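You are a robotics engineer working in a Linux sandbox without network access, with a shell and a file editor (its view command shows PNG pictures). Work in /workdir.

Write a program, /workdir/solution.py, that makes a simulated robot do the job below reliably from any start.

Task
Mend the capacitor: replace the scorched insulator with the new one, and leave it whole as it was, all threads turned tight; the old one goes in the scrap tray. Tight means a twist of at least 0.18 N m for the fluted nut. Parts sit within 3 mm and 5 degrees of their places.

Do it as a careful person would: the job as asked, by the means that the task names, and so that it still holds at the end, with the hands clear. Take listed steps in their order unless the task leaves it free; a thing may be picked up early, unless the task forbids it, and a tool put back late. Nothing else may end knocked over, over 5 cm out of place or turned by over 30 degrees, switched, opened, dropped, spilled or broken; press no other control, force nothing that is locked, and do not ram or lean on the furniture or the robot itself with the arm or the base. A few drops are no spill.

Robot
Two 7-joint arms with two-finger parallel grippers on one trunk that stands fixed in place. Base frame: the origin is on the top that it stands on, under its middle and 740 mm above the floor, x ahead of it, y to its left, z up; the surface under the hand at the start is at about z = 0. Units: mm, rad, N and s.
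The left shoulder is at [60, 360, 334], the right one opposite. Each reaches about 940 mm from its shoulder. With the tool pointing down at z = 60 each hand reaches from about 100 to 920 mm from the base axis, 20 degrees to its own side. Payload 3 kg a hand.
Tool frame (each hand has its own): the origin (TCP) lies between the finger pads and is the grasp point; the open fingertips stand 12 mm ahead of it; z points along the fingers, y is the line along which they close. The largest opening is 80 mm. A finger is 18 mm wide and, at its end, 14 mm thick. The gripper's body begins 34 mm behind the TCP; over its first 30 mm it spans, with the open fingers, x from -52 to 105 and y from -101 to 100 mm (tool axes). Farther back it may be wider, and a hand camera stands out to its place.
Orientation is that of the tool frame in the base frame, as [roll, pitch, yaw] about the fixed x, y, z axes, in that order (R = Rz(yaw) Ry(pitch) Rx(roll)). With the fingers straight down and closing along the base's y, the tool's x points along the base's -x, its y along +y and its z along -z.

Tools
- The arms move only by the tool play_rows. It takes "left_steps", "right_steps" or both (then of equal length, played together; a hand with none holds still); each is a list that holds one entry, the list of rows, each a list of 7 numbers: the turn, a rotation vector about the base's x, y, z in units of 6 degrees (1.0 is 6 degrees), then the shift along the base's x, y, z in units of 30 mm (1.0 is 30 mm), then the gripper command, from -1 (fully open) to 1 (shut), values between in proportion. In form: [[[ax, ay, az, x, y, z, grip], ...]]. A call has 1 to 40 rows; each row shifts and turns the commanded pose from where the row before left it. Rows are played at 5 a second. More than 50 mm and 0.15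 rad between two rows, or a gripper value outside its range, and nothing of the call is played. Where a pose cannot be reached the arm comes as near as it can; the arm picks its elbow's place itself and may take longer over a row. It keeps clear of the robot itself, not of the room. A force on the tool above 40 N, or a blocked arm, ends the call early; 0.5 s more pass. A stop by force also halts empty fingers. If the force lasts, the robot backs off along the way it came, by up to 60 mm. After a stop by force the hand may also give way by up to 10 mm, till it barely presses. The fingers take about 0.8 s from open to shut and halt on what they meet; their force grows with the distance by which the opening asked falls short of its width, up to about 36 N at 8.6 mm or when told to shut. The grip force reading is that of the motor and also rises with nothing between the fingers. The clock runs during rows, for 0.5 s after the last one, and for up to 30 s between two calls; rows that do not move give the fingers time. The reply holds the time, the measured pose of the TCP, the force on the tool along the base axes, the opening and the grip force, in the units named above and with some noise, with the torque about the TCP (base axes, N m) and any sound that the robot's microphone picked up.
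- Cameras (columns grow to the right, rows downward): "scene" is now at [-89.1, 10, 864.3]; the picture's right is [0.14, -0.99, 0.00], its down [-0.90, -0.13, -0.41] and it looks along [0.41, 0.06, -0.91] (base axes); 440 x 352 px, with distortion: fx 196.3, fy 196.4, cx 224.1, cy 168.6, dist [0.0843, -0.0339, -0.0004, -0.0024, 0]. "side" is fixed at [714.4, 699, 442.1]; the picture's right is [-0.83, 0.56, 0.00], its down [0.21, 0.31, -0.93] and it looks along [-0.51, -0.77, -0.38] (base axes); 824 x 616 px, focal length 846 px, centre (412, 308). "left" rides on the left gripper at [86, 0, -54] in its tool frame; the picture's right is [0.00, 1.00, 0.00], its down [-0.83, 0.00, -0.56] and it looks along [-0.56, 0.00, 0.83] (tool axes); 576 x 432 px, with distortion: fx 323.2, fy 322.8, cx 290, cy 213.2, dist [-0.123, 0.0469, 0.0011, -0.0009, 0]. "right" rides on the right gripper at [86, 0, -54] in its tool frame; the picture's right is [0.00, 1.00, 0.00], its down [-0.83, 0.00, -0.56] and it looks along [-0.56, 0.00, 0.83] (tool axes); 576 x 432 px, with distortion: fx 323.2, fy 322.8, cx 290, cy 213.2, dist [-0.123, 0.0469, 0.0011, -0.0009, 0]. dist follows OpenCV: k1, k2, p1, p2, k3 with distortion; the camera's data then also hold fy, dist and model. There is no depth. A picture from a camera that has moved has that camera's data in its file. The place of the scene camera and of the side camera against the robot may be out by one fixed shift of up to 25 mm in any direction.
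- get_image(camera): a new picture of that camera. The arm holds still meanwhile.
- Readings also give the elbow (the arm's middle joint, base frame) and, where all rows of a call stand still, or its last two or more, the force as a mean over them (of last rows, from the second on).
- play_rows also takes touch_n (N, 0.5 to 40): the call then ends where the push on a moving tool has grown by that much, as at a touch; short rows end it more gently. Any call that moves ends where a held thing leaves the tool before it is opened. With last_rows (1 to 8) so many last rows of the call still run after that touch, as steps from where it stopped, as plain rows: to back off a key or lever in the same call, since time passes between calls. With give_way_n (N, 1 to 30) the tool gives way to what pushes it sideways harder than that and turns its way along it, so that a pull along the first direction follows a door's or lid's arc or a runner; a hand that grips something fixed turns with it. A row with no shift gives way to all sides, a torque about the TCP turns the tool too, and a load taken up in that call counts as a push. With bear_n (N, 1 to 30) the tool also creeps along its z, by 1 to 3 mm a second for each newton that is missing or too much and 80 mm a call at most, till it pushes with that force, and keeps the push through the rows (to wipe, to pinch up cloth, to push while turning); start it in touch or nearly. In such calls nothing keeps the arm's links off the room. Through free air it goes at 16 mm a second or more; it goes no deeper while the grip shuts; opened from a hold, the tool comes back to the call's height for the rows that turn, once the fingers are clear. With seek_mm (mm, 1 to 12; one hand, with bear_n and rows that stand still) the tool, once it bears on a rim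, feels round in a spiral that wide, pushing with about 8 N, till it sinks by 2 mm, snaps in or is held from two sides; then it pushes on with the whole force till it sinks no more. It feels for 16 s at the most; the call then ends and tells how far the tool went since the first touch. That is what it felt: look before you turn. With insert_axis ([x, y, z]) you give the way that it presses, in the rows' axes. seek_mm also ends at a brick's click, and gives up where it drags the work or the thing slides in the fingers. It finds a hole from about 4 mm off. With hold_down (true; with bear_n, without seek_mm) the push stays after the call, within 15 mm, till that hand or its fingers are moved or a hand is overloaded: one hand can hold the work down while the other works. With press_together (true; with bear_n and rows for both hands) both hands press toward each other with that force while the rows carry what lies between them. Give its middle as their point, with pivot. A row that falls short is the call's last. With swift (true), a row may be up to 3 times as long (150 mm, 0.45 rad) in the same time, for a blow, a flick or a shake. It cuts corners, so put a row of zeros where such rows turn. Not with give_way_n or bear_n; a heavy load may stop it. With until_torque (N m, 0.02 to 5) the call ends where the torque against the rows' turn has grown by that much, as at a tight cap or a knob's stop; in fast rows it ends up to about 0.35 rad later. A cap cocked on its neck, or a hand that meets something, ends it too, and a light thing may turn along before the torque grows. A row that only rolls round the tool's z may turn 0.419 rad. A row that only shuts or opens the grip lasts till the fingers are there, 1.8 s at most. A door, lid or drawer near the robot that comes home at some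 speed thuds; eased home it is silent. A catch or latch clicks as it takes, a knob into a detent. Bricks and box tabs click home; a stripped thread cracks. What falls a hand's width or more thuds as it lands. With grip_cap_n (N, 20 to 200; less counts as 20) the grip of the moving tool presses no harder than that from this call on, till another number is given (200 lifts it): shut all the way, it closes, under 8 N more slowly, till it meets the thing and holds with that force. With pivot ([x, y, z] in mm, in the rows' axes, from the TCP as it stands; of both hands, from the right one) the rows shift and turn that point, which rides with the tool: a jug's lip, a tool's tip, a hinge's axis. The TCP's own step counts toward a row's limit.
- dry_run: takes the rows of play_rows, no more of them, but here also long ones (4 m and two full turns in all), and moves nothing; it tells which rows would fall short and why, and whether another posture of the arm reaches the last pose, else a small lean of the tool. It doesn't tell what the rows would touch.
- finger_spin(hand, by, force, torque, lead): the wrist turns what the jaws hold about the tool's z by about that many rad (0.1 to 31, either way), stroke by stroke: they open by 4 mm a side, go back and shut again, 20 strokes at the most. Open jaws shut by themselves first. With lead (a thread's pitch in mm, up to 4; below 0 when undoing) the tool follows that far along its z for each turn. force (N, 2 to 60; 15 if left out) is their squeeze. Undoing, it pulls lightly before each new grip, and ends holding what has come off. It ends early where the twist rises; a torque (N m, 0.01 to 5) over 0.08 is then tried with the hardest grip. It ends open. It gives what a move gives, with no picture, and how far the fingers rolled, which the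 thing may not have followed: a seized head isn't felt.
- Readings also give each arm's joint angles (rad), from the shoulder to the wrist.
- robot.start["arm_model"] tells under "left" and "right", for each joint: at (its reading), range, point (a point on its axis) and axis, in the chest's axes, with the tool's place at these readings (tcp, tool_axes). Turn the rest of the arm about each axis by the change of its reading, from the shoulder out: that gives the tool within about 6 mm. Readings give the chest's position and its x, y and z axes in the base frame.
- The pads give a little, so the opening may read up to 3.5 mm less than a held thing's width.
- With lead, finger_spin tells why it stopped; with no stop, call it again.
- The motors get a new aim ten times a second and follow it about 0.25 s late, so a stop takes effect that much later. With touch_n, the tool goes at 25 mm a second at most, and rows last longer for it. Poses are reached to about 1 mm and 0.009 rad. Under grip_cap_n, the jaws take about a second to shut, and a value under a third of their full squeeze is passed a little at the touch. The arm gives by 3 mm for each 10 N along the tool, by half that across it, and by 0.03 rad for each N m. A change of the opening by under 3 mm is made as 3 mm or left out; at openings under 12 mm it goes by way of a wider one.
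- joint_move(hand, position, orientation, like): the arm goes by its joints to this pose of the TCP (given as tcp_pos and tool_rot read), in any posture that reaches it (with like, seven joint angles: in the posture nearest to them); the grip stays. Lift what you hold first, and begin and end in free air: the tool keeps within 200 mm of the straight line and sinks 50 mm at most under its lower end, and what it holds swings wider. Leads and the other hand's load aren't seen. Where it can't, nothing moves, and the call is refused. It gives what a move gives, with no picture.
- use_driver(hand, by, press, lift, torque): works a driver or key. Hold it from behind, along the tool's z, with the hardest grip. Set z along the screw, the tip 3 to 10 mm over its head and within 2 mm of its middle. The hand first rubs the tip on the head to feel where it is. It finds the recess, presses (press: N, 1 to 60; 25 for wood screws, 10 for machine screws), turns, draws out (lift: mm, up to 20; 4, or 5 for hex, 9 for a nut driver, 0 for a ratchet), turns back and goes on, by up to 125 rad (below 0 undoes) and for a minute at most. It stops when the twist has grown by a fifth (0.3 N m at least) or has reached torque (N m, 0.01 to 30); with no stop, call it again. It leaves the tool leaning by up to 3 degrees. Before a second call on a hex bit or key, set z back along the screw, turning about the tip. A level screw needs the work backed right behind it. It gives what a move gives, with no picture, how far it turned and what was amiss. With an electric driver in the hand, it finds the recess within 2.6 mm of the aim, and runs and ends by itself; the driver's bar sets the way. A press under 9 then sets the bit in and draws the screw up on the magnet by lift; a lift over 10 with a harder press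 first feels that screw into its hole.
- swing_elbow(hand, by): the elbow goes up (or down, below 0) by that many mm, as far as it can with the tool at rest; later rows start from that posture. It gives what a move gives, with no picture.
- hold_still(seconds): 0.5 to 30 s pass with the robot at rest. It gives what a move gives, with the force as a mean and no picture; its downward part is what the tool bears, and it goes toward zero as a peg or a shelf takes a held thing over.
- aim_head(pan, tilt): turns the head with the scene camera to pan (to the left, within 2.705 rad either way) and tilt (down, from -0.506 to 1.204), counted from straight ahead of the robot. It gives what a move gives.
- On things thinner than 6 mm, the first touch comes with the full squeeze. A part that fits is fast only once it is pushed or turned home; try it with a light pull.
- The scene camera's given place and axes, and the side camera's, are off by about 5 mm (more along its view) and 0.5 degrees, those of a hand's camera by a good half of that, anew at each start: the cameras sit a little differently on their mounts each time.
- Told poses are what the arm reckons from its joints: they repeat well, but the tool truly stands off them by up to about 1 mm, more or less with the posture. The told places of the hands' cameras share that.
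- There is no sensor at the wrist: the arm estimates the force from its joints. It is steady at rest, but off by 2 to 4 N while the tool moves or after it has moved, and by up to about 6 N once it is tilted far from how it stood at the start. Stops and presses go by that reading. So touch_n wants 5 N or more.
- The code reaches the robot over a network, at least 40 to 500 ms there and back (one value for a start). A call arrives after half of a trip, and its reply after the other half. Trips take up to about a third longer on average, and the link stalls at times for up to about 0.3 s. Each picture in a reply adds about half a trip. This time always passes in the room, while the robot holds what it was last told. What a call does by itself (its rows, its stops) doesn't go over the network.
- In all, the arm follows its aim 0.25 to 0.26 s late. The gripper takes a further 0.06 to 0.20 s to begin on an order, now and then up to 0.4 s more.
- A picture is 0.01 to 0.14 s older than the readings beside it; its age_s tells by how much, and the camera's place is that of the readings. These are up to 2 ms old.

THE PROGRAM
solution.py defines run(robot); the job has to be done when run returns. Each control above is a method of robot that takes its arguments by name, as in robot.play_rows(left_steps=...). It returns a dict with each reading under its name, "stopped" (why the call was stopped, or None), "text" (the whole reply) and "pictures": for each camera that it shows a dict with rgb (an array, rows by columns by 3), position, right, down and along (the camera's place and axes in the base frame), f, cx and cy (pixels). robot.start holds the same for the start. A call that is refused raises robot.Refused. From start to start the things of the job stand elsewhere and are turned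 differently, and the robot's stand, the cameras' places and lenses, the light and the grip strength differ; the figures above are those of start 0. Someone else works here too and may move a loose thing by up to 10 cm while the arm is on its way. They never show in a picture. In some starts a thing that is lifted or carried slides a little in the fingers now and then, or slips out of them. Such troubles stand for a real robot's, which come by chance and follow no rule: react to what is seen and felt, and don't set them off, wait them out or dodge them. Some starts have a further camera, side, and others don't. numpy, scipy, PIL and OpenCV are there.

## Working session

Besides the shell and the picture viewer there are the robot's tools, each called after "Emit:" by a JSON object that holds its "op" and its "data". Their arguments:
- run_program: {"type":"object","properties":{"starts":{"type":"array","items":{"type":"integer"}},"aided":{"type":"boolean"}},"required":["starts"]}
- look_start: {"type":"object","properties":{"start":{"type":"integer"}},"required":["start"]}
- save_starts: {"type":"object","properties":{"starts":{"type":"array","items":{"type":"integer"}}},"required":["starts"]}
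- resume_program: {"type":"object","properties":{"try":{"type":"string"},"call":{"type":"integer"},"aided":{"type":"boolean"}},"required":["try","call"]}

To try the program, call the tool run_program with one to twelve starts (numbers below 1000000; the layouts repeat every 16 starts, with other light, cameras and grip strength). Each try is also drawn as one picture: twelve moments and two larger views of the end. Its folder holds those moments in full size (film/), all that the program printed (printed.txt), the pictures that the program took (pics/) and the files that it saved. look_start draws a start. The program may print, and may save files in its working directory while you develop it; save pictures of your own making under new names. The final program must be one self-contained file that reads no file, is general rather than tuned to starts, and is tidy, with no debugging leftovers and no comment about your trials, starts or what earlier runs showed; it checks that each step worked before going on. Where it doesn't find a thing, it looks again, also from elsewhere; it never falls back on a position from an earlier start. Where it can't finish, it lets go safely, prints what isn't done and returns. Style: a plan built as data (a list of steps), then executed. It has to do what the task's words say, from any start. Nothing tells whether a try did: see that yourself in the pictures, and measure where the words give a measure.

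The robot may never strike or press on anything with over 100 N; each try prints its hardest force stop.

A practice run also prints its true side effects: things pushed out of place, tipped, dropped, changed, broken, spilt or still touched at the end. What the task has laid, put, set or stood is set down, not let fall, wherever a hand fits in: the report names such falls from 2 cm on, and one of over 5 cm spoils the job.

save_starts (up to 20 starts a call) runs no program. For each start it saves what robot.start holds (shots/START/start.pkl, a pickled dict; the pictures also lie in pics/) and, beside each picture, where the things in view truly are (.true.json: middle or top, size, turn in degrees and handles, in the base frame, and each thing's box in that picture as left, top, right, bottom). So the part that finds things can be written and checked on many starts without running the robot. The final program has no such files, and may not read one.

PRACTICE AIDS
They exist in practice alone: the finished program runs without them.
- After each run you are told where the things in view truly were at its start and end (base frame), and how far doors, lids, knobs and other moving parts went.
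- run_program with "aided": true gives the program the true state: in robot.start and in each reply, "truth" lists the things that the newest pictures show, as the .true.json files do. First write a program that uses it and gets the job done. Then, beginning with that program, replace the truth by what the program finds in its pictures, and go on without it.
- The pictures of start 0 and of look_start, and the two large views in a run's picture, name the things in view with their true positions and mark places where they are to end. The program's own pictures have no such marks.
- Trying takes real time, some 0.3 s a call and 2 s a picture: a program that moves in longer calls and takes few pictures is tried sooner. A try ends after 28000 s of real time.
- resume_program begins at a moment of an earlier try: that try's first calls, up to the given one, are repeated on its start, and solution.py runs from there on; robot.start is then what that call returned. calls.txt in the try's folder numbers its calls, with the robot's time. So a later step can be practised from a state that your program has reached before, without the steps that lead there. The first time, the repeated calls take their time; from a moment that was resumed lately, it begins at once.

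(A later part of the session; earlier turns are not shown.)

```bash
cd /workdir && ls && wc -l src/*.py && cat src/a_vision.py
```

```text
build.py
dev
pics
runs
shots
solution.py
src
start0
  512 src/a_vision.py
  299 src/b_arm.py
  318 src/c_bench.py
  275 src/d_handling.py
  234 src/e_job.py
 1638 total
import copy
import math
import re
from dataclasses import dataclass, replace

import cv2
import numpy as np
from scipy.spatial.transform import Rotation

# ---------------------------------------------------------------- frames
# Lengths are mm, angles rad. A frame is a 4 x 4 matrix. The "hand frame" is the
# tool frame turned so that z points up and the hand camera looks along +x.

FLIP = np.diag([-1.0, 1.0, -1.0])


def frame(x=0.0, y=0.0, z=0.0, yaw=0.0, pitch=0.0, roll=0.0):
    m = np.eye(4)
    m[:3, :3] = Rotation.from_euler("xyz", [roll, pitch, yaw]).as_matrix()
    m[:3, 3] = x, y, z
    return m


def apply(m, points):
    return np.asarray(points, float) @ m[:3, :3].T + m[:3, 3]


def inverse(m):
    return np.linalg.inv(m)


def yaw_of(m):
    return math.atan2(m[1, 0], m[0, 0])


def heading(angle):
    return np.array([math.cos(angle), math.sin(angle)])


def wrap(angle, period=2 * math.pi):
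    return (angle + period / 2) % period - period / 2


def hand_frame(reading, side):
    m = frame(*reading[side + "_tcp_pos"], *reading[side + "_tool_rot"][::-1])
    m[:3, :3] = m[:3, :3] @ FLIP
    return m


def camera_frame(picture):
    m = np.eye(4)
    m[:3] = np.column_stack([picture[key] for key in ("right", "down", "along", "position")])
    m[:3, :3] = Rotation.from_matrix(m[:3, :3]).as_matrix()
    return m


# ---------------------------------------------------------------- solids

def line(a, b, step=3.0):
    """Points along a straight edge, with its direction at each."""
    a, b = np.array(a, float), np.array(b, float)
    length = np.linalg.norm(b - a)
    n = int(np.clip(length / step, 2, 60))
    return np.hstack([a + np.outer((np.arange(n) + 0.5) / n, b - a), np.tile((b - a) / length, (n, 1))])


def arc(x, y, z, radius, middle=0.0, half=math.pi):
    """Points along a level arc, with its direction at each."""
    n = max(3, int(half * max(radius, 8) / 1.2))
    a = middle + half * (2 * (np.arange(n) + 0.5) / n - 1)
    c, s = np.cos(a), np.sin(a)
    return np.column_stack([x + radius * c, y + radius * s, np.full(n, z), -s, c, np.zeros(n)])


def crossing(start, step, low, high):
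    """The stretch of t over which start + t * step lies between low and high."""
    step = np.where(np.abs(step) < 1e-9, 1e-9, step)
    a, b = (low - start) / step, (high - start) / step
    return np.minimum(a, b), np.maximum(a, b)


@dataclass(frozen=True)
class Box:
    length: float
    width: float
    bottom: float
    top: float
    x: float = 0.0
    y: float = 0.0
    bevel: float = 0.0

    def edges(self, eye):
        corners = np.array([[1, -1], [1, 1], [-1, 1], [-1, -1]]) * [self.length / 2, self.width / 2] + [self.x, self.y]
        found = []
        for k, (a, b) in enumerate(zip(corners, np.roll(corners, -1, 0))):
            out = heading(k * math.pi / 2)
            slant = (eye[:2] - a) @ out / max(eye[2] - self.top, 1.0)
            levels = [(self.bevel, self.top) if slant < -1 else (0.0, self.top - self.bevel)]
            if slant * (self.top - self.bottom) > 0.012 * np.linalg.norm(eye - [*(a + b) / 2, self.top]):
                levels.append((0.0, self.bottom + self.bevel))
            found += [line([*a - inset * out, z], [*b - inset * out, z]) for inset, z in levels]
        return np.vstack(found)

    def hides(self, points, eye):
        half = np.array([self.length, self.width]) / 2 + 1.0
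        low, high = [*([self.x, self.y] - half), self.bottom], [*([self.x, self.y] + half), self.top]
        near, far = crossing(points, eye - points, np.array(low), np.array(high))
        return np.maximum(near.max(1), 1e-3) < np.minimum(far.min(1), 1.0)

    def heights(self, xy, margin):
        inside = (np.abs(xy - [self.x, self.y]) < np.array([self.length, self.width]) / 2 + margin).all(-1)
        return np.where(inside, self.top, -np.inf)


@dataclass(frozen=True)
class Peg:
    radius: float
    bottom: float
    top: float
    x: float = 0.0
    y: float = 0.0
    bevel: float = 0.0

    def edges(self, eye):
        away = np.array([self.x, self.y]) - eye[:2]
        middle, top = math.atan2(away[1], away[0]), self.top - self.bevel
        if np.linalg.norm(away) * (top - self.bottom) < 0.01 * eye[2] ** 2 or np.linalg.norm(away) < 1.5 * self.radius:
            return arc(self.x, self.y, top, self.radius)
        half = math.acos(self.radius / np.linalg.norm(away))
        found = [arc(self.x, self.y, top, self.radius, middle, math.pi - half),
                 arc(self.x, self.y, self.bottom, self.radius, middle + math.pi, half)]
        for side in (-half, half):
            foot = np.array([self.x, self.y]) - self.radius * heading(middle + side)
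            found.append(line([*foot, self.bottom], [*foot, top], 1.2))
        return np.vstack(found)

    def hides(self, points, eye):
        step = eye - points
        near, far = crossing(points[:, 2], step[:, 2], self.bottom, self.top)
        near, far = np.maximum(near, 1e-3), np.minimum(far, 1.0)
        offset = points[:, :2] - [self.x, self.y]
        t = np.clip(-(offset * step[:, :2]).sum(1) / ((step[:, :2] ** 2).sum(1) + 1e-9), near, far)
        return (near < far) & (np.linalg.norm(offset + t[:, None] * step[:, :2], axis=1) < self.radius + 1.0)

    def heights(self, xy, margin):
        return np.where(np.linalg.norm(xy - [self.x, self.y], axis=-1) < self.radius + margin, self.top, -np.inf)


@dataclass(frozen=True)
class Ring:
    """The rim of a hole, or a round mark."""
    radius: float
    top: float
    x: float = 0.0
    y: float = 0.0

    def edges(self, eye):
        return arc(self.x, self.y, self.top, self.radius)

    def hides(self, points, eye):
        return np.zeros(len(points), bool)


@dataclass(frozen=True)
class Easel:
    """A sheet that leans back from y = foot, on a stand that reaches as far behind the origin."""
    length: float
    foot: float
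    slope: float
    top: float

    def edges(self, eye):
        x, back = self.length / 2, self.foot + (self.top - 4) / self.slope
        corners = [(-x, self.foot, 4), (x, self.foot, 4), (x, back, self.top), (-x, back, self.top)]
        return np.vstack([line(a, b) for a, b in zip(corners, corners[1:] + corners[:1])])

    def hides(self, points, eye):
        start, end = (self.slope * (p[..., 1] - self.foot) - p[..., 2] for p in (points, eye))
        met = points + (start / (start - end + 1e-9))[:, None] * (eye - points)
        return (start * end < 0) & (np.abs(met[:, 0]) < self.length / 2 + 5) & (met[:, 2] < self.top)

    def heights(self, xy, margin):
        inside = (np.abs(xy) < np.array([self.length / 2, -self.foot]) + margin + 5).all(-1)
        return np.where(inside, np.clip(self.slope * (xy[..., 1] + margin + 5 - self.foot), 10, self.top), -np.inf)


def bodies(solids):
    return [solid for solid in solids if not isinstance(solid, Ring)]


def fingers(opening):
    """The two fingers in the hand frame."""
    pads = [Box(20, 17, -13, 14, 0, side * (opening / 2 + 8)) for side in (-1, 1)]
    return pads + [Box(24, 45, 10, 50, 0, side * (opening / 2 + 27)) for side in (-1, 1)]


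# ---------------------------------------------------------------- pictures

class View:
    """One picture of a hand camera, with the pose of the hand and what stands in its way."""

    def __init__(self, picture, hand, mount, screens):
        self.hand, self.mount, self.screens = hand, mount, screens
        self.focal = np.array([picture["f"], picture.get("fy", picture["f"])])
        self.centre = np.array([picture["cx"], picture["cy"]])
        self.dist = np.resize(np.append(picture.get("dist", []), np.zeros(5)), 5)
        self.image = cv2.GaussianBlur(picture["rgb"].astype(np.float32), (0, 0), 0.7)
        self.log = np.log(cv2.GaussianBlur(self.image, (0, 0), 1.0) + 10)
        self.size = np.array(self.image.shape[1::-1])

    def screened_by(self, screens):
        """The same view with other screens: pairs of a frame (in the hand frame) and solids."""
        view = copy.copy(self)
        view.screens = screens
        return view

    def from_base(self):
        return inverse(self.hand @ self.mount)

    def project(self, points):
        """Pixels of points that are given in the camera's frame, and which of them are in the picture."""
        x, y = (points[..., k] / np.maximum(points[..., 2], 1.0) for k in (0, 1))
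        k1, k2, p1, p2, k3 = self.dist
        r2 = np.minimum(x * x + y * y, 2.5)
        gain = 1 + r2 * (k1 + r2 * (k2 + r2 * k3))
        pixels = np.stack([x * gain + 2 * p1 * x * y + p2 * (r2 + 2 * x * x),
                           y * gain + 2 * p2 * x * y + p1 * (r2 + 2 * y * y)], -1) * self.focal + self.centre
        return pixels, (points[..., 2] > 1) & (r2 < 2.5) & ((pixels > 3) & (pixels < self.size - 4)).all(-1)

    def screened(self, points):
        """Which points (camera frame) the screens hide."""
        hidden = np.zeros(len(points), bool)
        for pose, solids in self.screens:
            m = inverse(pose) @ self.mount
            local = apply(m, points)
            for solid in solids:
                hidden |= solid.hides(local, m[:3, 3])
        return hidden

    def colours(self, points):
        """The log colours at those of the points (camera frame) that are to be seen."""
        pixels, seen = self.project(points)
        column, row = np.rint(pixels[seen & ~self.screened(points)]).astype(int).T
        return self.log[row, column]

    def outline(self, solids, to_camera):
        """The visible edge points of the solids: places, pixels and normals in the picture."""
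        eye = inverse(to_camera)[:3, 3]
        found = []
        for solid in solids:
            edges = solid.edges(eye)
            for other in solids:
                if other is not solid:
                    edges = edges[~other.hides(edges[:, :3], eye)]
            found.append(edges)
        edges = np.vstack(found)
        points = apply(to_camera, edges[:, :3])
        pixels, inside = self.project(points)
        along = self.project(apply(to_camera, edges[:, :3] + 0.5 * edges[:, 3:]))[0] - pixels
        along /= np.linalg.norm(along, axis=1, keepdims=True) + 1e-9
        keep = inside & ~self.screened(points)
        return edges[keep, :3], pixels[keep], (along[:, ::-1] * [1, -1])[keep]

    def steepness(self, pixels, normals, offsets):
        """How fast the colour changes across each edge point, at the given offsets along its normal."""
        if not len(pixels):
            return np.zeros((0, len(offsets)))
        change = 0
        for sideways in (-1.5, 0, 1.5):
            at = (pixels + sideways * normals[:, ::-1] * [1, -1])[:, None] + offsets[:, None] * normals[:, None]
            ahead, behind = (cv2.remap(self.image, (at + d * normals[:, None]).astype(np.float32), None,
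                                       cv2.INTER_CUBIC, borderMode=cv2.BORDER_REPLICATE) for d in (0.5, -0.5))
            change = change + (ahead - behind) / 3
        return np.linalg.norm(change, axis=2)

    def nearest_edges(self, pixels, normals, span):
        """For each point the offset of the likeliest edge within span pixels, and a weight for it."""
        offsets = np.arange(-span - 0.5, span + 0.75, 0.5)
        steep = self.steepness(pixels, normals, offsets)
        left, mid, right = steep[:, :-2], steep[:, 1:-1], steep[:, 2:]
        clear = np.clip((mid - 1.5) / 6, 0, 1) * ((mid >= left) & (mid > right))
        best = (clear * np.minimum(mid, 25) ** 0.7 * np.exp(-(offsets[1:-1] / span) ** 2)).argmax(1)
        left, mid, right, clear = (a[np.arange(len(best)), best] for a in (left, mid, right, clear))
        return offsets[1 + best] + 0.25 * (right - left) / np.maximum(2 * mid - left - right, 1e-6) * (clear > 0), clear


def fit(views, solids, to_camera, start, spread, spans=(6, 3, 2, 2)):
    """Fit the edges of the solids to the pictures.

    to_camera(x, view) is their frame for the parameters x, which begin at start and are known to about spread;
    the first two are level shifts. Returns the support, from 0 to 1, and the parameters. The support is the share
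    of the visible edges that the pictures bear out, with lengthwise and crosswise edges counting alike.
    """
    start, spread = np.array(start, float), np.array(spread, float)
    x = start.copy()
    for span in spans:
        matches, weights = [], []
        for view in views:
            points, pixels, normals = view.outline(solids, to_camera(x, view))
            offsets, clear = view.nearest_edges(pixels, normals, span)
            matches.append((view, points, pixels + offsets[:, None] * normals, normals))
            weights.append(clear)
        weights = np.concatenate(weights)
        if len(weights) < 12:
            return 0.0, x

        def misses(values):
            return np.concatenate([((view.project(apply(to_camera(values, view), points))[0] - seen) * normals).sum(1)
                                   for view, points, seen, normals in matches])

        miss = misses(x)
        slopes = np.column_stack([(misses(x + 0.01 * step) - miss) * 100 for step in np.diag(spread)])
        change = np.zeros(len(x))
        for scale in (span / 2, span / 3, span / 4, span / 4):
            weighted = slopes.T * weights / (1 + ((miss + slopes @ change) / scale) ** 2)
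            change = -np.linalg.solve(weighted @ slopes + np.eye(len(x)), weighted @ miss + (x - start) / spread)
        x = x + change * spread
    shifts = slopes[:, :2] / (np.linalg.norm(slopes[:, :2], axis=1, keepdims=True) + 1e-9)
    borne = shifts[(np.abs(misses(x)) < 1.0) & (weights > 0.2)]
    return math.sqrt(max(np.linalg.det(borne.T @ borne), 0) / np.linalg.det(shifts.T @ shifts + np.eye(2))), x


def best_fits(views, solids, to_camera, starts, spread):
    """The fits from the most promising of the starts, the best first."""
    if len(starts) > 5:
        starts = sorted(starts, key=lambda start: -fit(views, solids, to_camera, start, spread, (6,))[0])[:5]
    return sorted((fit(views, solids, to_camera, start, spread) for start in starts), key=lambda found: -found[0])


def on_table(x, view):
    return view.from_base() @ frame(*x)


def in_hand(x, view):
    return inverse(view.mount) @ frame(*x)


def level_map(view, values, xs, ys, z):
    """A picture's values laid onto the level z; NaN where that place isn't seen."""
    grid = np.stack([*np.meshgrid(xs, ys, indexing="ij"), np.full((len(xs), len(ys)), z)], -1)
    points = apply(view.from_base(), grid.reshape(-1, 3))
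    pixels, seen = view.project(points)
    seen[seen] = ~view.screened(points[seen])
    laid = cv2.remap(values, pixels.reshape(len(xs), len(ys), 2).astype(np.float32), None, cv2.INTER_LINEAR)
    laid[~seen.reshape(len(xs), len(ys))] = np.nan
    return laid


def search(views, kind, centre, reach, yaws, grain, count):
    """The count best places (x, y, z, yaw) around centre for an outline that stands out in the kind's tint."""
    cell = grain / 2
    steps = int(reach / grain)
    border = int((np.hypot(*kind.border[:, :2].T).max() + grain) / cell) + 2
    ticks = cell * np.arange(-2 * steps - border, 2 * steps + border + 1)
    xs, ys = centre[0] + ticks, centre[1] + ticks
    places = np.stack(np.meshgrid(xs[border:-border:2], ys[border:-border:2], indexing="ij"), -1)
    maps = {z: np.array([level_map(view, view.log @ np.float32(kind.tint), xs, ys, centre[2] + z) for view in views])
            for z in np.unique(kind.border[:, 4:])}
    to_eyes = np.float32([inverse(view.from_base())[:2, 3] - places for view in views])

    def at(z, offset):
        i, j = border + np.round(offset / cell).astype(int)
        return maps[z][:, i:i + 4 * steps + 1:2, j:j + 4 * steps + 1:2]

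    scores = []
    for yaw in yaws:
        turn = frame(yaw=yaw)[:2, :2]
        total = seen = 0
        for x, y, nx, ny, facing_z, averted_z in kind.border:
            point, out = turn @ [x, y], turn @ [nx, ny]
            contrast = at(averted_z, point - grain * out) - at(averted_z, point + grain * out)
            if facing_z != averted_z:
                contrast = np.where(to_eyes @ np.float32(out) > point @ out,
                                    at(facing_z, point - grain * out) - at(facing_z, point + grain * out), contrast)
            total = total + np.nansum(np.clip(contrast, -1, 1), 0)
            seen = seen + np.isfinite(contrast).sum(0)
        scores.append(total / (seen + 0.3 * len(kind.border)))
    scores = np.array(scores)
    best_yaw, scores = scores.argmax(0), scores.max(0)
    found = []
    while len(found) < count and scores.max() > 0.2:
        index = np.unravel_index(scores.argmax(), scores.shape)
        found.append(np.array([*places[index], centre[2], yaws[best_yaw[index]]]))
        scores[np.linalg.norm(places - places[index], axis=-1) < 4 * grain] = 0
    return found


def bare_table(views, xs, ys, sure_places):
    """Where the pictures show bare table: smooth, of the table's hue, and joined to the sure places."""
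    bare = np.zeros((len(xs), len(ys)), bool)
    sure = tuple(np.abs(ticks[:, None] - sure_places[:, k]).argmin(0) for k, ticks in enumerate((xs, ys)))
    for view in views:
        grey = view.log.mean(2)
        rough = np.hypot(cv2.Sobel(grey, cv2.CV_32F, 1, 0), cv2.Sobel(grey, cv2.CV_32F, 0, 1)) / 8
        layers = np.dstack([cv2.dilate(rough, np.ones((3, 3))), cv2.blur(view.log - grey[..., None], (5, 5))])
        laid = level_map(view, layers, xs, ys, 0.0)
        if np.isfinite(laid[sure][:, 0]).sum() < 10:
            continue
        hue = np.nanmedian(laid[sure], 0)[1:]
        smooth = (laid[..., 0] < 0.03) & (np.linalg.norm(laid[..., 1:] - hue, axis=2) < 0.08)
        smooth = cv2.morphologyEx(smooth.astype(np.uint8), cv2.MORPH_OPEN, np.ones((3, 3)))
        labels = cv2.connectedComponents(smooth, connectivity=4)[1]
        votes = np.bincount(labels[sure], minlength=labels.max() + 1)
        bare |= (labels > 0) & (votes[labels] >= 3)
    return bare


# ---------------------------------------------------------------- the things of the job
# Each has its origin under its middle and x along its length. A pose is (x, y, z, yaw).

@dataclass(frozen=True)
class Grip:
    width: float        # between the shut jaws
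    height: float       # of the TCP over the thing's underside
    opening: float      # of the jaws on the way there
    play: float = 0.0   # how far from the middle the jaws may take it; 0 if they take it by a round part
    spare: float = 0.0  # how much deeper they go where it overhangs what it lies on


@dataclass(frozen=True, eq=False)
class Kind:
    length: float
    width: float
    height: float
    solids: tuple
    border: np.ndarray       # outline points: x, y, outward normal, height if that side is seen, height if not
    tint: tuple              # weights of log red, green, blue under which that outline stands out by about 1
    hue: tuple               # log of red and of blue over green, just inside that outline
    grip: Grip = None
    sure: float = 0.55       # the support from which a fit is believed
    grain: float = 6.0       # step of the search for it
    period: float = math.pi  # the turn after which it looks the same; 0 if round


def oblong_border(length, width, bottom, top):
    sides = [(length * t, s * width / 2, 0, s, bottom, top) for t in np.linspace(-0.44, 0.44, 8) for s in (-1, 1)]
    ends = [(s * length / 2, width * t, s, 0, bottom, top) for t in np.linspace(-0.3, 0.3, 5) for s in (-1, 1)]
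    return np.array(sides + ends, float)


def round_border(radius, bottom, top):
    return np.array([(*radius * heading(a), *heading(a), bottom, top) for a in np.arange(16) * math.pi / 8])


def easel_border(easel):
    foot = [(x, easel.foot, 0, -1, 4, 4) for x in np.linspace(-0.45, 0.45, 12) * easel.length]
    sides = [(s * easel.length / 2, easel.foot + z / easel.slope, s, 0, z + 4, z + 4)
             for z in (20, 50, 80, 120, 160, 200) for s in (-1, 1)]
    return np.array(foot + sides, float)


def holes(radius, top):
    return tuple(Ring(radius, top, x) for x in STUDS)


STUDS = (-50.0, 50.0)
STUD_TOP = 92.0
THREAD_LENGTH = 7.0
PITCH = 1.25
REST_HEIGHT = 22.0
TRAY_FLOOR = 4.0
BASE_TOP = 14.0
EASEL = Easel(420, -96, 1.73, 264)

CHASSIS = Kind(220, 110, STUD_TOP,
               (Box(220, 110, 0, BASE_TOP, bevel=2), Box(140, 40, 42, 48, bevel=0.5),
                *(Ring(3.3, 16.5, x, y) for x in (-95, 95) for y in (-40, 40)),
                *(Peg(4, 48, STUD_TOP, x, bevel=1.2) for x in STUDS)),
               oblong_border(220, 110, 2, 12), (-2.5, 0, 2.5), (-0.36, 0.28), Grip(14, 85, 30))
NEW_INSULATOR = Kind(176, 54, 5, (Box(176, 54, 0, 5), *holes(5, 5)), oblong_border(176, 54, 5, 5),
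                     (1, 1, 1), (-0.04, 0.01), Grip(54, 11.7, 78, 60, spare=5))
OLD_INSULATOR = replace(NEW_INSULATOR, tint=(1, 2.5, -2), hue=(0.06, -0.19))
TERMINAL_PLATE = Kind(140, 40, 38, (Box(140, 40, 0, 6, bevel=0.5), Peg(7, 6, 38, bevel=1), *holes(5, 6)),
                      round_border(7, 8, 37), (1, 1, -2), (0.2, -0.75), Grip(40, 12.7, 58, 40), grain=4)
BRIDGE = Kind(132, 28, 10, (Box(132, 28, 0, 10, bevel=0.3), Ring(8, 10), *holes(5, 10)),
              oblong_border(132, 28, 0, 10), (2.5, -1, -2), (0.24, -0.12), Grip(28, 13.2, 46, 45))
NUT = Kind(26, 26, 14, (Peg(12.15, 3, 14, bevel=0.3), Ring(4.2, 14)), round_border(12.2, 3, 14),
           (-0.7, -0.7, -0.7), (-0.05, 0.04), Grip(24.5, 14, 38), grain=4, period=0)
TRAY = Kind(240, 110, 35, (Box(240, 110, 0, 35, bevel=1),), oblong_border(240, 110, 0, 35),
            (1.4, -0.7, -0.7), (1.0, 0.1), sure=0.38)
LEAFLET = Kind(420, 193, 265, (EASEL,), easel_border(EASEL), (1.6, 1, 0.4), (-0.02, -0.03), grain=9, period=2 * math.pi)


def has_hue(views, kind, pose):
    """Whether enough is to be seen of a thing at this pose, and of its kind's hue, however washed out by glare."""
    rim = np.column_stack([kind.border[:, :2] - 4 * kind.border[:, 2:4], kind.border[:, 5]])
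    colours = [view.colours(apply(on_table(pose, view), rim)) for view in views]
    if max(map(len, colours)) < 0.4 * len(rim):
        return False
    red, green, blue = np.median(np.vstack(colours), 0)
    return np.linalg.norm([red - green, blue - green] - np.outer(np.linspace(0.4, 1.3, 10), kind.hue), axis=1).min() < 0.11


def leeway(kind, doubt):
    """How far a fit may move a thing of this kind from where it begins."""
    if not kind.period:
        return np.array([kind.grain, kind.grain, 0.05 * doubt ** 2, 1e-6])
    return np.array([kind.grain, kind.grain, doubt, 1.6 * kind.grain / kind.length])


def spot(views, kind, solids, last, reach, levels, doubt):
    """Candidates (support, pose) for a thing on one of the levels within reach of its last pose, the best first."""
    is_round = np.ptp(np.hypot(*kind.border[:, :2].T)) < 1
    notch = 1.6 * kind.grain / kind.length
    turns = np.arange(-kind.period / 2, kind.period / 2, notch) if kind.period else np.zeros(1)
    coarse, fine = (np.zeros(1), np.zeros(1)) if is_round else (turns, notch * np.linspace(-1, 1, 7))
    starts = [last + [x, y, 0, 0] for x in (0, -kind.grain, kind.grain) for y in (0, -kind.grain, kind.grain)]
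    for level in levels:
        for rough in search(views, kind, [*last[:2], level], reach, last[3] + coarse, kind.grain, 3):
            for start in search(views, kind, rough[:3], 1.7 * kind.grain, rough[3] + fine, kind.grain / 2.5, 1):
                starts += [start + [0, 0, 0, turn] for turn in (turns[::2] if is_round else [0])]
    return best_fits(views, solids, on_table, starts, leeway(kind, doubt))
```

```bash
cd /workdir && cat src/b_arm.py
```

```text
# ---------------------------------------------------------------- the arms
# The fingers always point straight down. A place is (x, y, z, yaw) of the hand frame;
# its yaw is not wrapped, as it stands for how far the wrist is wound.

class Setback(Exception):
    """Something went wrong that another go at the step may mend."""


@dataclass(eq=False)
class Thing:
    name: str
    kind: Kind
    seat: tuple = None         # x and z of its place on the chassis
    mounted: bool = False
    lift: float = 0.0          # how far above its seat a mounted nut stands
    pose: np.ndarray = None    # where it was last seen or left
    lost: bool = False         # whether it fell from there and has not been seen since
    fell: bool = False         # whether it lies as it fell
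    berth: np.ndarray = None   # the pose on the table that is kept free for it


UP = np.array([0.0, 0.0, 1.0, 0.0])
TURN = np.array([0.0, 0.0, 0.0, 1.0])
MAST = np.zeros(2)
HAND_BULK = np.array([(0, 90), (0, -90), (-96, 0), (37, 0)], float)
FOREARM = np.array([(-back, side, z) for back, z in ((50, 150), (100, 150), (150, 150), (220, 190), (300, 200))
                    for side in (-55, 0, 55)], float)


def spread_out(places, points):
    """For each of the places, the xy in the base frame of points that are given in the frame of that place."""
    c, s, x, y = np.cos(places[..., 3:]), np.sin(places[..., 3:]), points[:, 0], points[:, 1]
    return places[..., None, :2] + np.stack([c * x - s * y, s * x + c * y], -1)


def lattice(xs, ys, *zs):
    return np.stack(np.meshgrid(xs, ys, *zs, indexing="ij"), -1).reshape(-1, 2 + len(zs))


def ticks(low, high, step):
    return np.linspace(low, high, math.ceil((high - low) / step) + 1)


def at_height(place, z):
    return np.array([place[0], place[1], z, place[3]])


def paced(path, pace, turn_pace):
    """The path cut into equal rows of at most pace mm and turn_pace rad."""
    path = np.array(path)
    steps = np.diff(path, axis=0)
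    effort = np.maximum(np.linalg.norm(steps[:, :3], axis=1) / pace, np.abs(steps[:, 3]) / turn_pace)
    done = np.concatenate([[0], np.cumsum(effort + 1e-6)])
    return [*np.column_stack([np.interp(ticks(0, done[-1], 1)[1:], done, column) for column in path.T])]


def hand_underside(opening):
    """Points on the underside of the empty hand."""
    return np.vstack([lattice(ticks(-40, 40, 27), ticks(-101, 101, 26), [34]),
                      lattice(ticks(-110, 55, 28), (-30, 0, 30), [34]),
                      lattice((-9, 9), np.outer([-1, 1], opening / 2 + np.array([0, 14])), [-12]),
                      lattice((-12, 12), np.outer([-1, 1], opening / 2 + np.array([22, 40])), [12])])


class Arm:
    def __init__(self, robot, side, other_side, parking):
        start, model = robot.start, robot.start["arm_model"]
        self.robot, self.side, self.reading = robot, side, start
        self.base, other_base = (np.add(start["chest position"], model[name]["point"][0])[:2]
                                 for name in (side, other_side))
        self.pillars = ((other_base, 120.0), (MAST, 52.0))
        self.sense = model[side]["axis"][0][2]
        self.wrist_range = model[side]["range"][6]
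        self.parking = np.array([*self.base + parking[1] * heading(parking[0]), 400.0, parking[0]])
        self.mount = inverse(hand_frame(start, side)) @ camera_frame(start["pictures"][side])
        self.doubt = 8.0     # how far off the camera's mount may be
        self.opening = self.width
        self.load = None     # the thing in the fingers
        self.hold = None     # its x, y, z, yaw, pitch and roll in the hand frame
        self.take_bearings()

    # what the arm knows of itself

    @property
    def width(self):
        return self.reading[self.side + "_width"]

    @property
    def place(self):
        pose = hand_frame(self.reading, self.side)
        wound = self.azimuth(pose[:3, 3]) - self.sense * self.reading[self.side + "_joint angles"][6]
        return np.array([*pose[:3, 3], wound + wrap(yaw_of(pose) - wound)])

    def take_bearings(self):
        """Go on from the measured pose. The aim that the robot holds is the goal plus a small trim."""
        self.aim, self.goal, self.trim = hand_frame(self.reading, self.side), self.place, np.zeros(4)

    def azimuth(self, places):
        return np.arctan2(places[..., 1] - self.base[1], places[..., 0] - self.base[0])

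    def reaches(self, places, margin=3.0):
        """Which places are within the arm's range and clear of the robot itself."""
        radius = np.linalg.norm(places[..., :2] - self.base, axis=-1)
        wrist = self.sense * (self.azimuth(places) - places[..., 3])
        able = (radius > 297 + margin) & (np.hypot(radius - 88, places[..., 2] - 124) < 700 - margin)
        able &= (wrist > self.wrist_range[0] + 0.25) & (wrist < self.wrist_range[1] - 0.25)
        for centre, radius in self.pillars:
            able &= np.linalg.norm(spread_out(places, HAND_BULK) - centre, axis=-1).min(-1) > radius + margin
        return able

    def underside(self):
        """Points on the underside of the hand and of its load."""
        if not self.load:
            return hand_underside(max(self.opening, self.width))
        kind = self.load.kind
        bottom = lattice(*(ticks(-size / 2, size / 2, 15) for size in (kind.length, kind.width)), [0])
        return np.vstack([hand_underside(kind.grip.width), apply(frame(*self.hold), bottom)])

    def places_for(self, poses):
        """The places of the hand that put its load at these poses."""
        places = poses - [0, 0, *self.hold[2:4]]
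        places[..., :2] = spread_out(places, -self.hold[None, :2])[..., 0, :]
        return places

    def load_pose(self):
        return np.array([*apply(hand_frame(self.reading, self.side), self.hold[:3]), self.place[3] + self.hold[3]])

    def curve(self, start, end, bow=0.0, turn_from=0.0, turn_till=1.0):
        """A path that sweeps about the arm's own base, bowed outward by a share of its length."""
        polar = [[np.linalg.norm(p[:2] - self.base), self.azimuth(p), p[2]] for p in (start, end)]
        t, (radius, azimuth, z) = np.linspace(0, 1, 48), np.linspace(*polar, 48).T
        radius = radius + bow * np.linalg.norm((end - start)[:2]) * np.sin(math.pi * t)
        return np.column_stack([self.base[0] + radius * np.cos(azimuth), self.base[1] + radius * np.sin(azimuth), z,
                                np.interp(t, [turn_from, turn_till], [start[3], end[3]])])

    def ways_to(self, goal):
        """Paths to the goal that keep off the rest of the robot, the plainest first."""
        def in_the_open(place):
            xy = place[:2]
            for centre, radius in self.pillars * 3:
                xy = centre + (xy - centre) * max(1, (radius + 106) / np.linalg.norm(xy - centre))
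            return np.array([*xy, *place[2:]])

        ways = np.array([self.curve(self.goal, goal, bow, *timing) for bow in (0, -0.15, 0.15, -0.35)
                         for timing in ((0, 1), (0, 0.5), (0.5, 1))])
        able = self.reaches(ways[:, 1:], margin=0).all(1)
        if able.any():
            return ways[able]
        detour = [in_the_open(place) for place in self.curve(in_the_open(self.goal), in_the_open(goal))]
        return np.vstack([np.linspace(self.goal, detour[0], 6), detour, np.linspace(detour[-1], goal, 6)])[None]

    # moving

    def rows(self, aims):
        rows, grip = [], float(np.clip(1 - self.opening / 40, -1, 1))
        for old, new in zip([self.aim, *aims], aims):
            turn = Rotation.from_matrix(new[:3, :3] @ old[:3, :3].T).as_rotvec(degrees=True)
            rows.append([*map(float, turn / 6), *map(float, (new - old)[:3, 3] / 30), grip])
        return {self.side + "_steps": [rows]}

    def rows_in_reach(self, places):
        """How many of the places, taken in turn, the robot expects to reach."""
        text = self.robot.dry_run(**self.rows([frame(*place) for place in places]))["text"]
        short = re.search(r"fall short: row (\d+)", text)
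        return int(short.group(1)) - 1 if short else len(places)

    def play(self, places, **options):
        """Play a row for each place. Returns whether a touch ended the rows."""
        for first in range(0, len(places), 40):
            aims = [frame(*place + self.trim) for place in places[first:first + 40]]
            self.reading = self.robot.play_rows(**self.rows(aims), **options)
            self.aim, self.goal = aims[-1], np.array(places[first + len(aims) - 1])
            stopped = self.reading["stopped"]
            touched = bool(stopped) and "as much as was asked" in self.reading["text"]
            if touched:
                self.aim[2, 3] = self.goal[2] = self.place[2]
                self.trim[2] = 0.0
            elif stopped:
                self.take_bearings()
            self.check_load()
            if touched:
                return True
            if stopped:
                raise Setback(f"the {self.side} arm was stopped: {stopped}")
        return False

    def check_load(self):
        if self.load and (abs(self.width - self.load.kind.grip.width) > 5 or "left the tool" in self.reading["text"]):
            thing = self.forget_load()
            thing.pose[2], thing.lost, thing.fell = 0.0, True, True
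            raise Setback(f"the {thing.name} slipped out of the fingers")

    def follow(self, *path, pace=28.0):
        """Follow a path through free air, and come to rest."""
        self.trim = np.zeros(4)
        self.play(paced([self.goal, *path], pace, 0.14) + [path[-1]] * 2)
        miss = self.place - self.goal
        if np.linalg.norm(miss[:3]) > 5 or abs(miss[3]) > 0.04:
            self.take_bearings()
            raise Setback(f"the {self.side} arm fell short of its goal")

    def settle(self, place, within=0.5):
        """Go to a place nearby, and trim away what the arm misses it by."""
        if np.abs(place - self.goal).max() > 0.001:
            self.play(paced([self.goal, place], 5.0, 0.05))
        for _ in range(2):
            miss = (place - self.place) * [0.8, 0.8, 0.8, 0.5]
            if np.linalg.norm(miss * [1, 1, 0.7, 50]) < within:
                break
            self.trim = np.clip(self.trim + miss, [-3, -3, -3, -0.01], [3, 3, 3, 0.01])
            self.play([place])

    def feel(self, z, pace=5.0, force=8.0):
        """Go straight up or down to z. Returns whether the hand met something on the way."""
        return self.play(paced([self.goal, at_height(self.goal, z)], pace, 1), touch_n=force)

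    def touch_down(self, z, early=7.0):
        """Go down till the hand bears on something, which is expected at z. Returns how far above z it stopped."""
        if self.goal[2] > z + early + 2:
            self.feel(z + early)
        for _ in range(4):
            before = self.place[2]
            if not self.feel(z - 9, pace=1.5, force=7) or self.place[2] < z + 1.2 or self.place[2] > before - 0.7:
                break
        return self.place[2] - z

    def seek(self):
        """Bear on a rim and feel round till the load sinks in."""
        self.reading = self.robot.play_rows(**self.rows([self.aim] * 3), bear_n=8, seek_mm=5)
        self.take_bearings()
        self.check_load()

    def roll(self, yaw, rise=0.0):
        """Roll about the fingers' axis to the yaw, rising a little as a thread would have it."""
        self.play([self.goal, *paced([self.goal, np.array([*self.goal[:2], self.goal[2] + rise, yaw])], 5.0, 0.4)])

    def spin(self, angle, torque):
        """Let the wrist screw a nut on by the angle. Returns how far it rolled, if the twist rose to the torque."""
        axis = self.goal[:2]
        self.reading = self.robot.finger_spin(hand=self.side, by=float(angle), force=30, torque=torque, lead=PITCH)
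        self.take_bearings()
        self.opening, self.goal[:2] = self.width, axis
        rolled = re.search(r"fingers rolled: (-?[\d.]+)", self.reading["text"])
        return abs(float(rolled.group(1))) if rolled and "rose to the torque" in self.reading["text"] else None

    def set_jaws(self, opening):
        self.opening = opening
        self.reading = self.robot.play_rows(**self.rows([self.aim]))
        if self.reading["stopped"]:
            self.take_bearings()

    def straighten(self):
        """Bring the elbow back into the plane of shoulder and hand, if it has wandered off. Needs free air."""
        joints = self.reading[self.side + "_joint angles"]
        if abs(joints[2]) < 0.45:
            return
        azimuth = self.azimuth(self.goal)
        like = [self.sense * azimuth, joints[1], 0, joints[3], 0, joints[5], self.sense * (azimuth - self.goal[3])]
        try:
            self.reading = self.robot.joint_move(
                hand=self.side, position=self.goal[:3].tolist(), like=[float(angle) for angle in like],
                orientation=[math.pi, 0.0, float(wrap(self.goal[3] + math.pi))])
        except self.robot.Refused:
            return
        self.aim, self.trim = frame(*self.goal), np.zeros(4)
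        if self.reading["stopped"]:
            self.take_bearings()
        self.check_load()

    # holding and seeing

    def shut_on(self, thing):
        for _ in range(2):
            self.set_jaws(0.0)
            if abs(self.width - thing.kind.grip.width) < 3:
                return
        self.set_jaws(thing.kind.grip.opening)
        raise Setback(f"the jaws did not shut on the {thing.name}")

    def take_up(self, thing):
        """Note that the shut jaws now bear the thing; they have drawn it into their middle."""
        x, _, z = apply(inverse(hand_frame(self.reading, self.side)), thing.pose[:3])
        turn = thing.pose[3] - self.place[3] if thing.kind.period else 0.0
        if thing.kind.grip.play:
            turn = math.pi * round(turn / math.pi)
        self.load, self.hold = thing, np.array([x, 0.0, z, wrap(turn), 0.0, 0.0])
        thing.mounted = thing.fell = False

    def forget_load(self):
        thing, thing.pose = self.load, self.load_pose()
        self.load = None
        return thing

    def let_go(self, gap=14.0):
        self.set_jaws(min(self.forget_load().kind.grip.width + gap, 80.0))

    def look(self):
        picture = self.robot.get_image(camera=self.side)["pictures"][self.side]
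        return View(picture, hand_frame(self.reading, self.side), self.mount, [(np.eye(4), fingers(self.width))])
```

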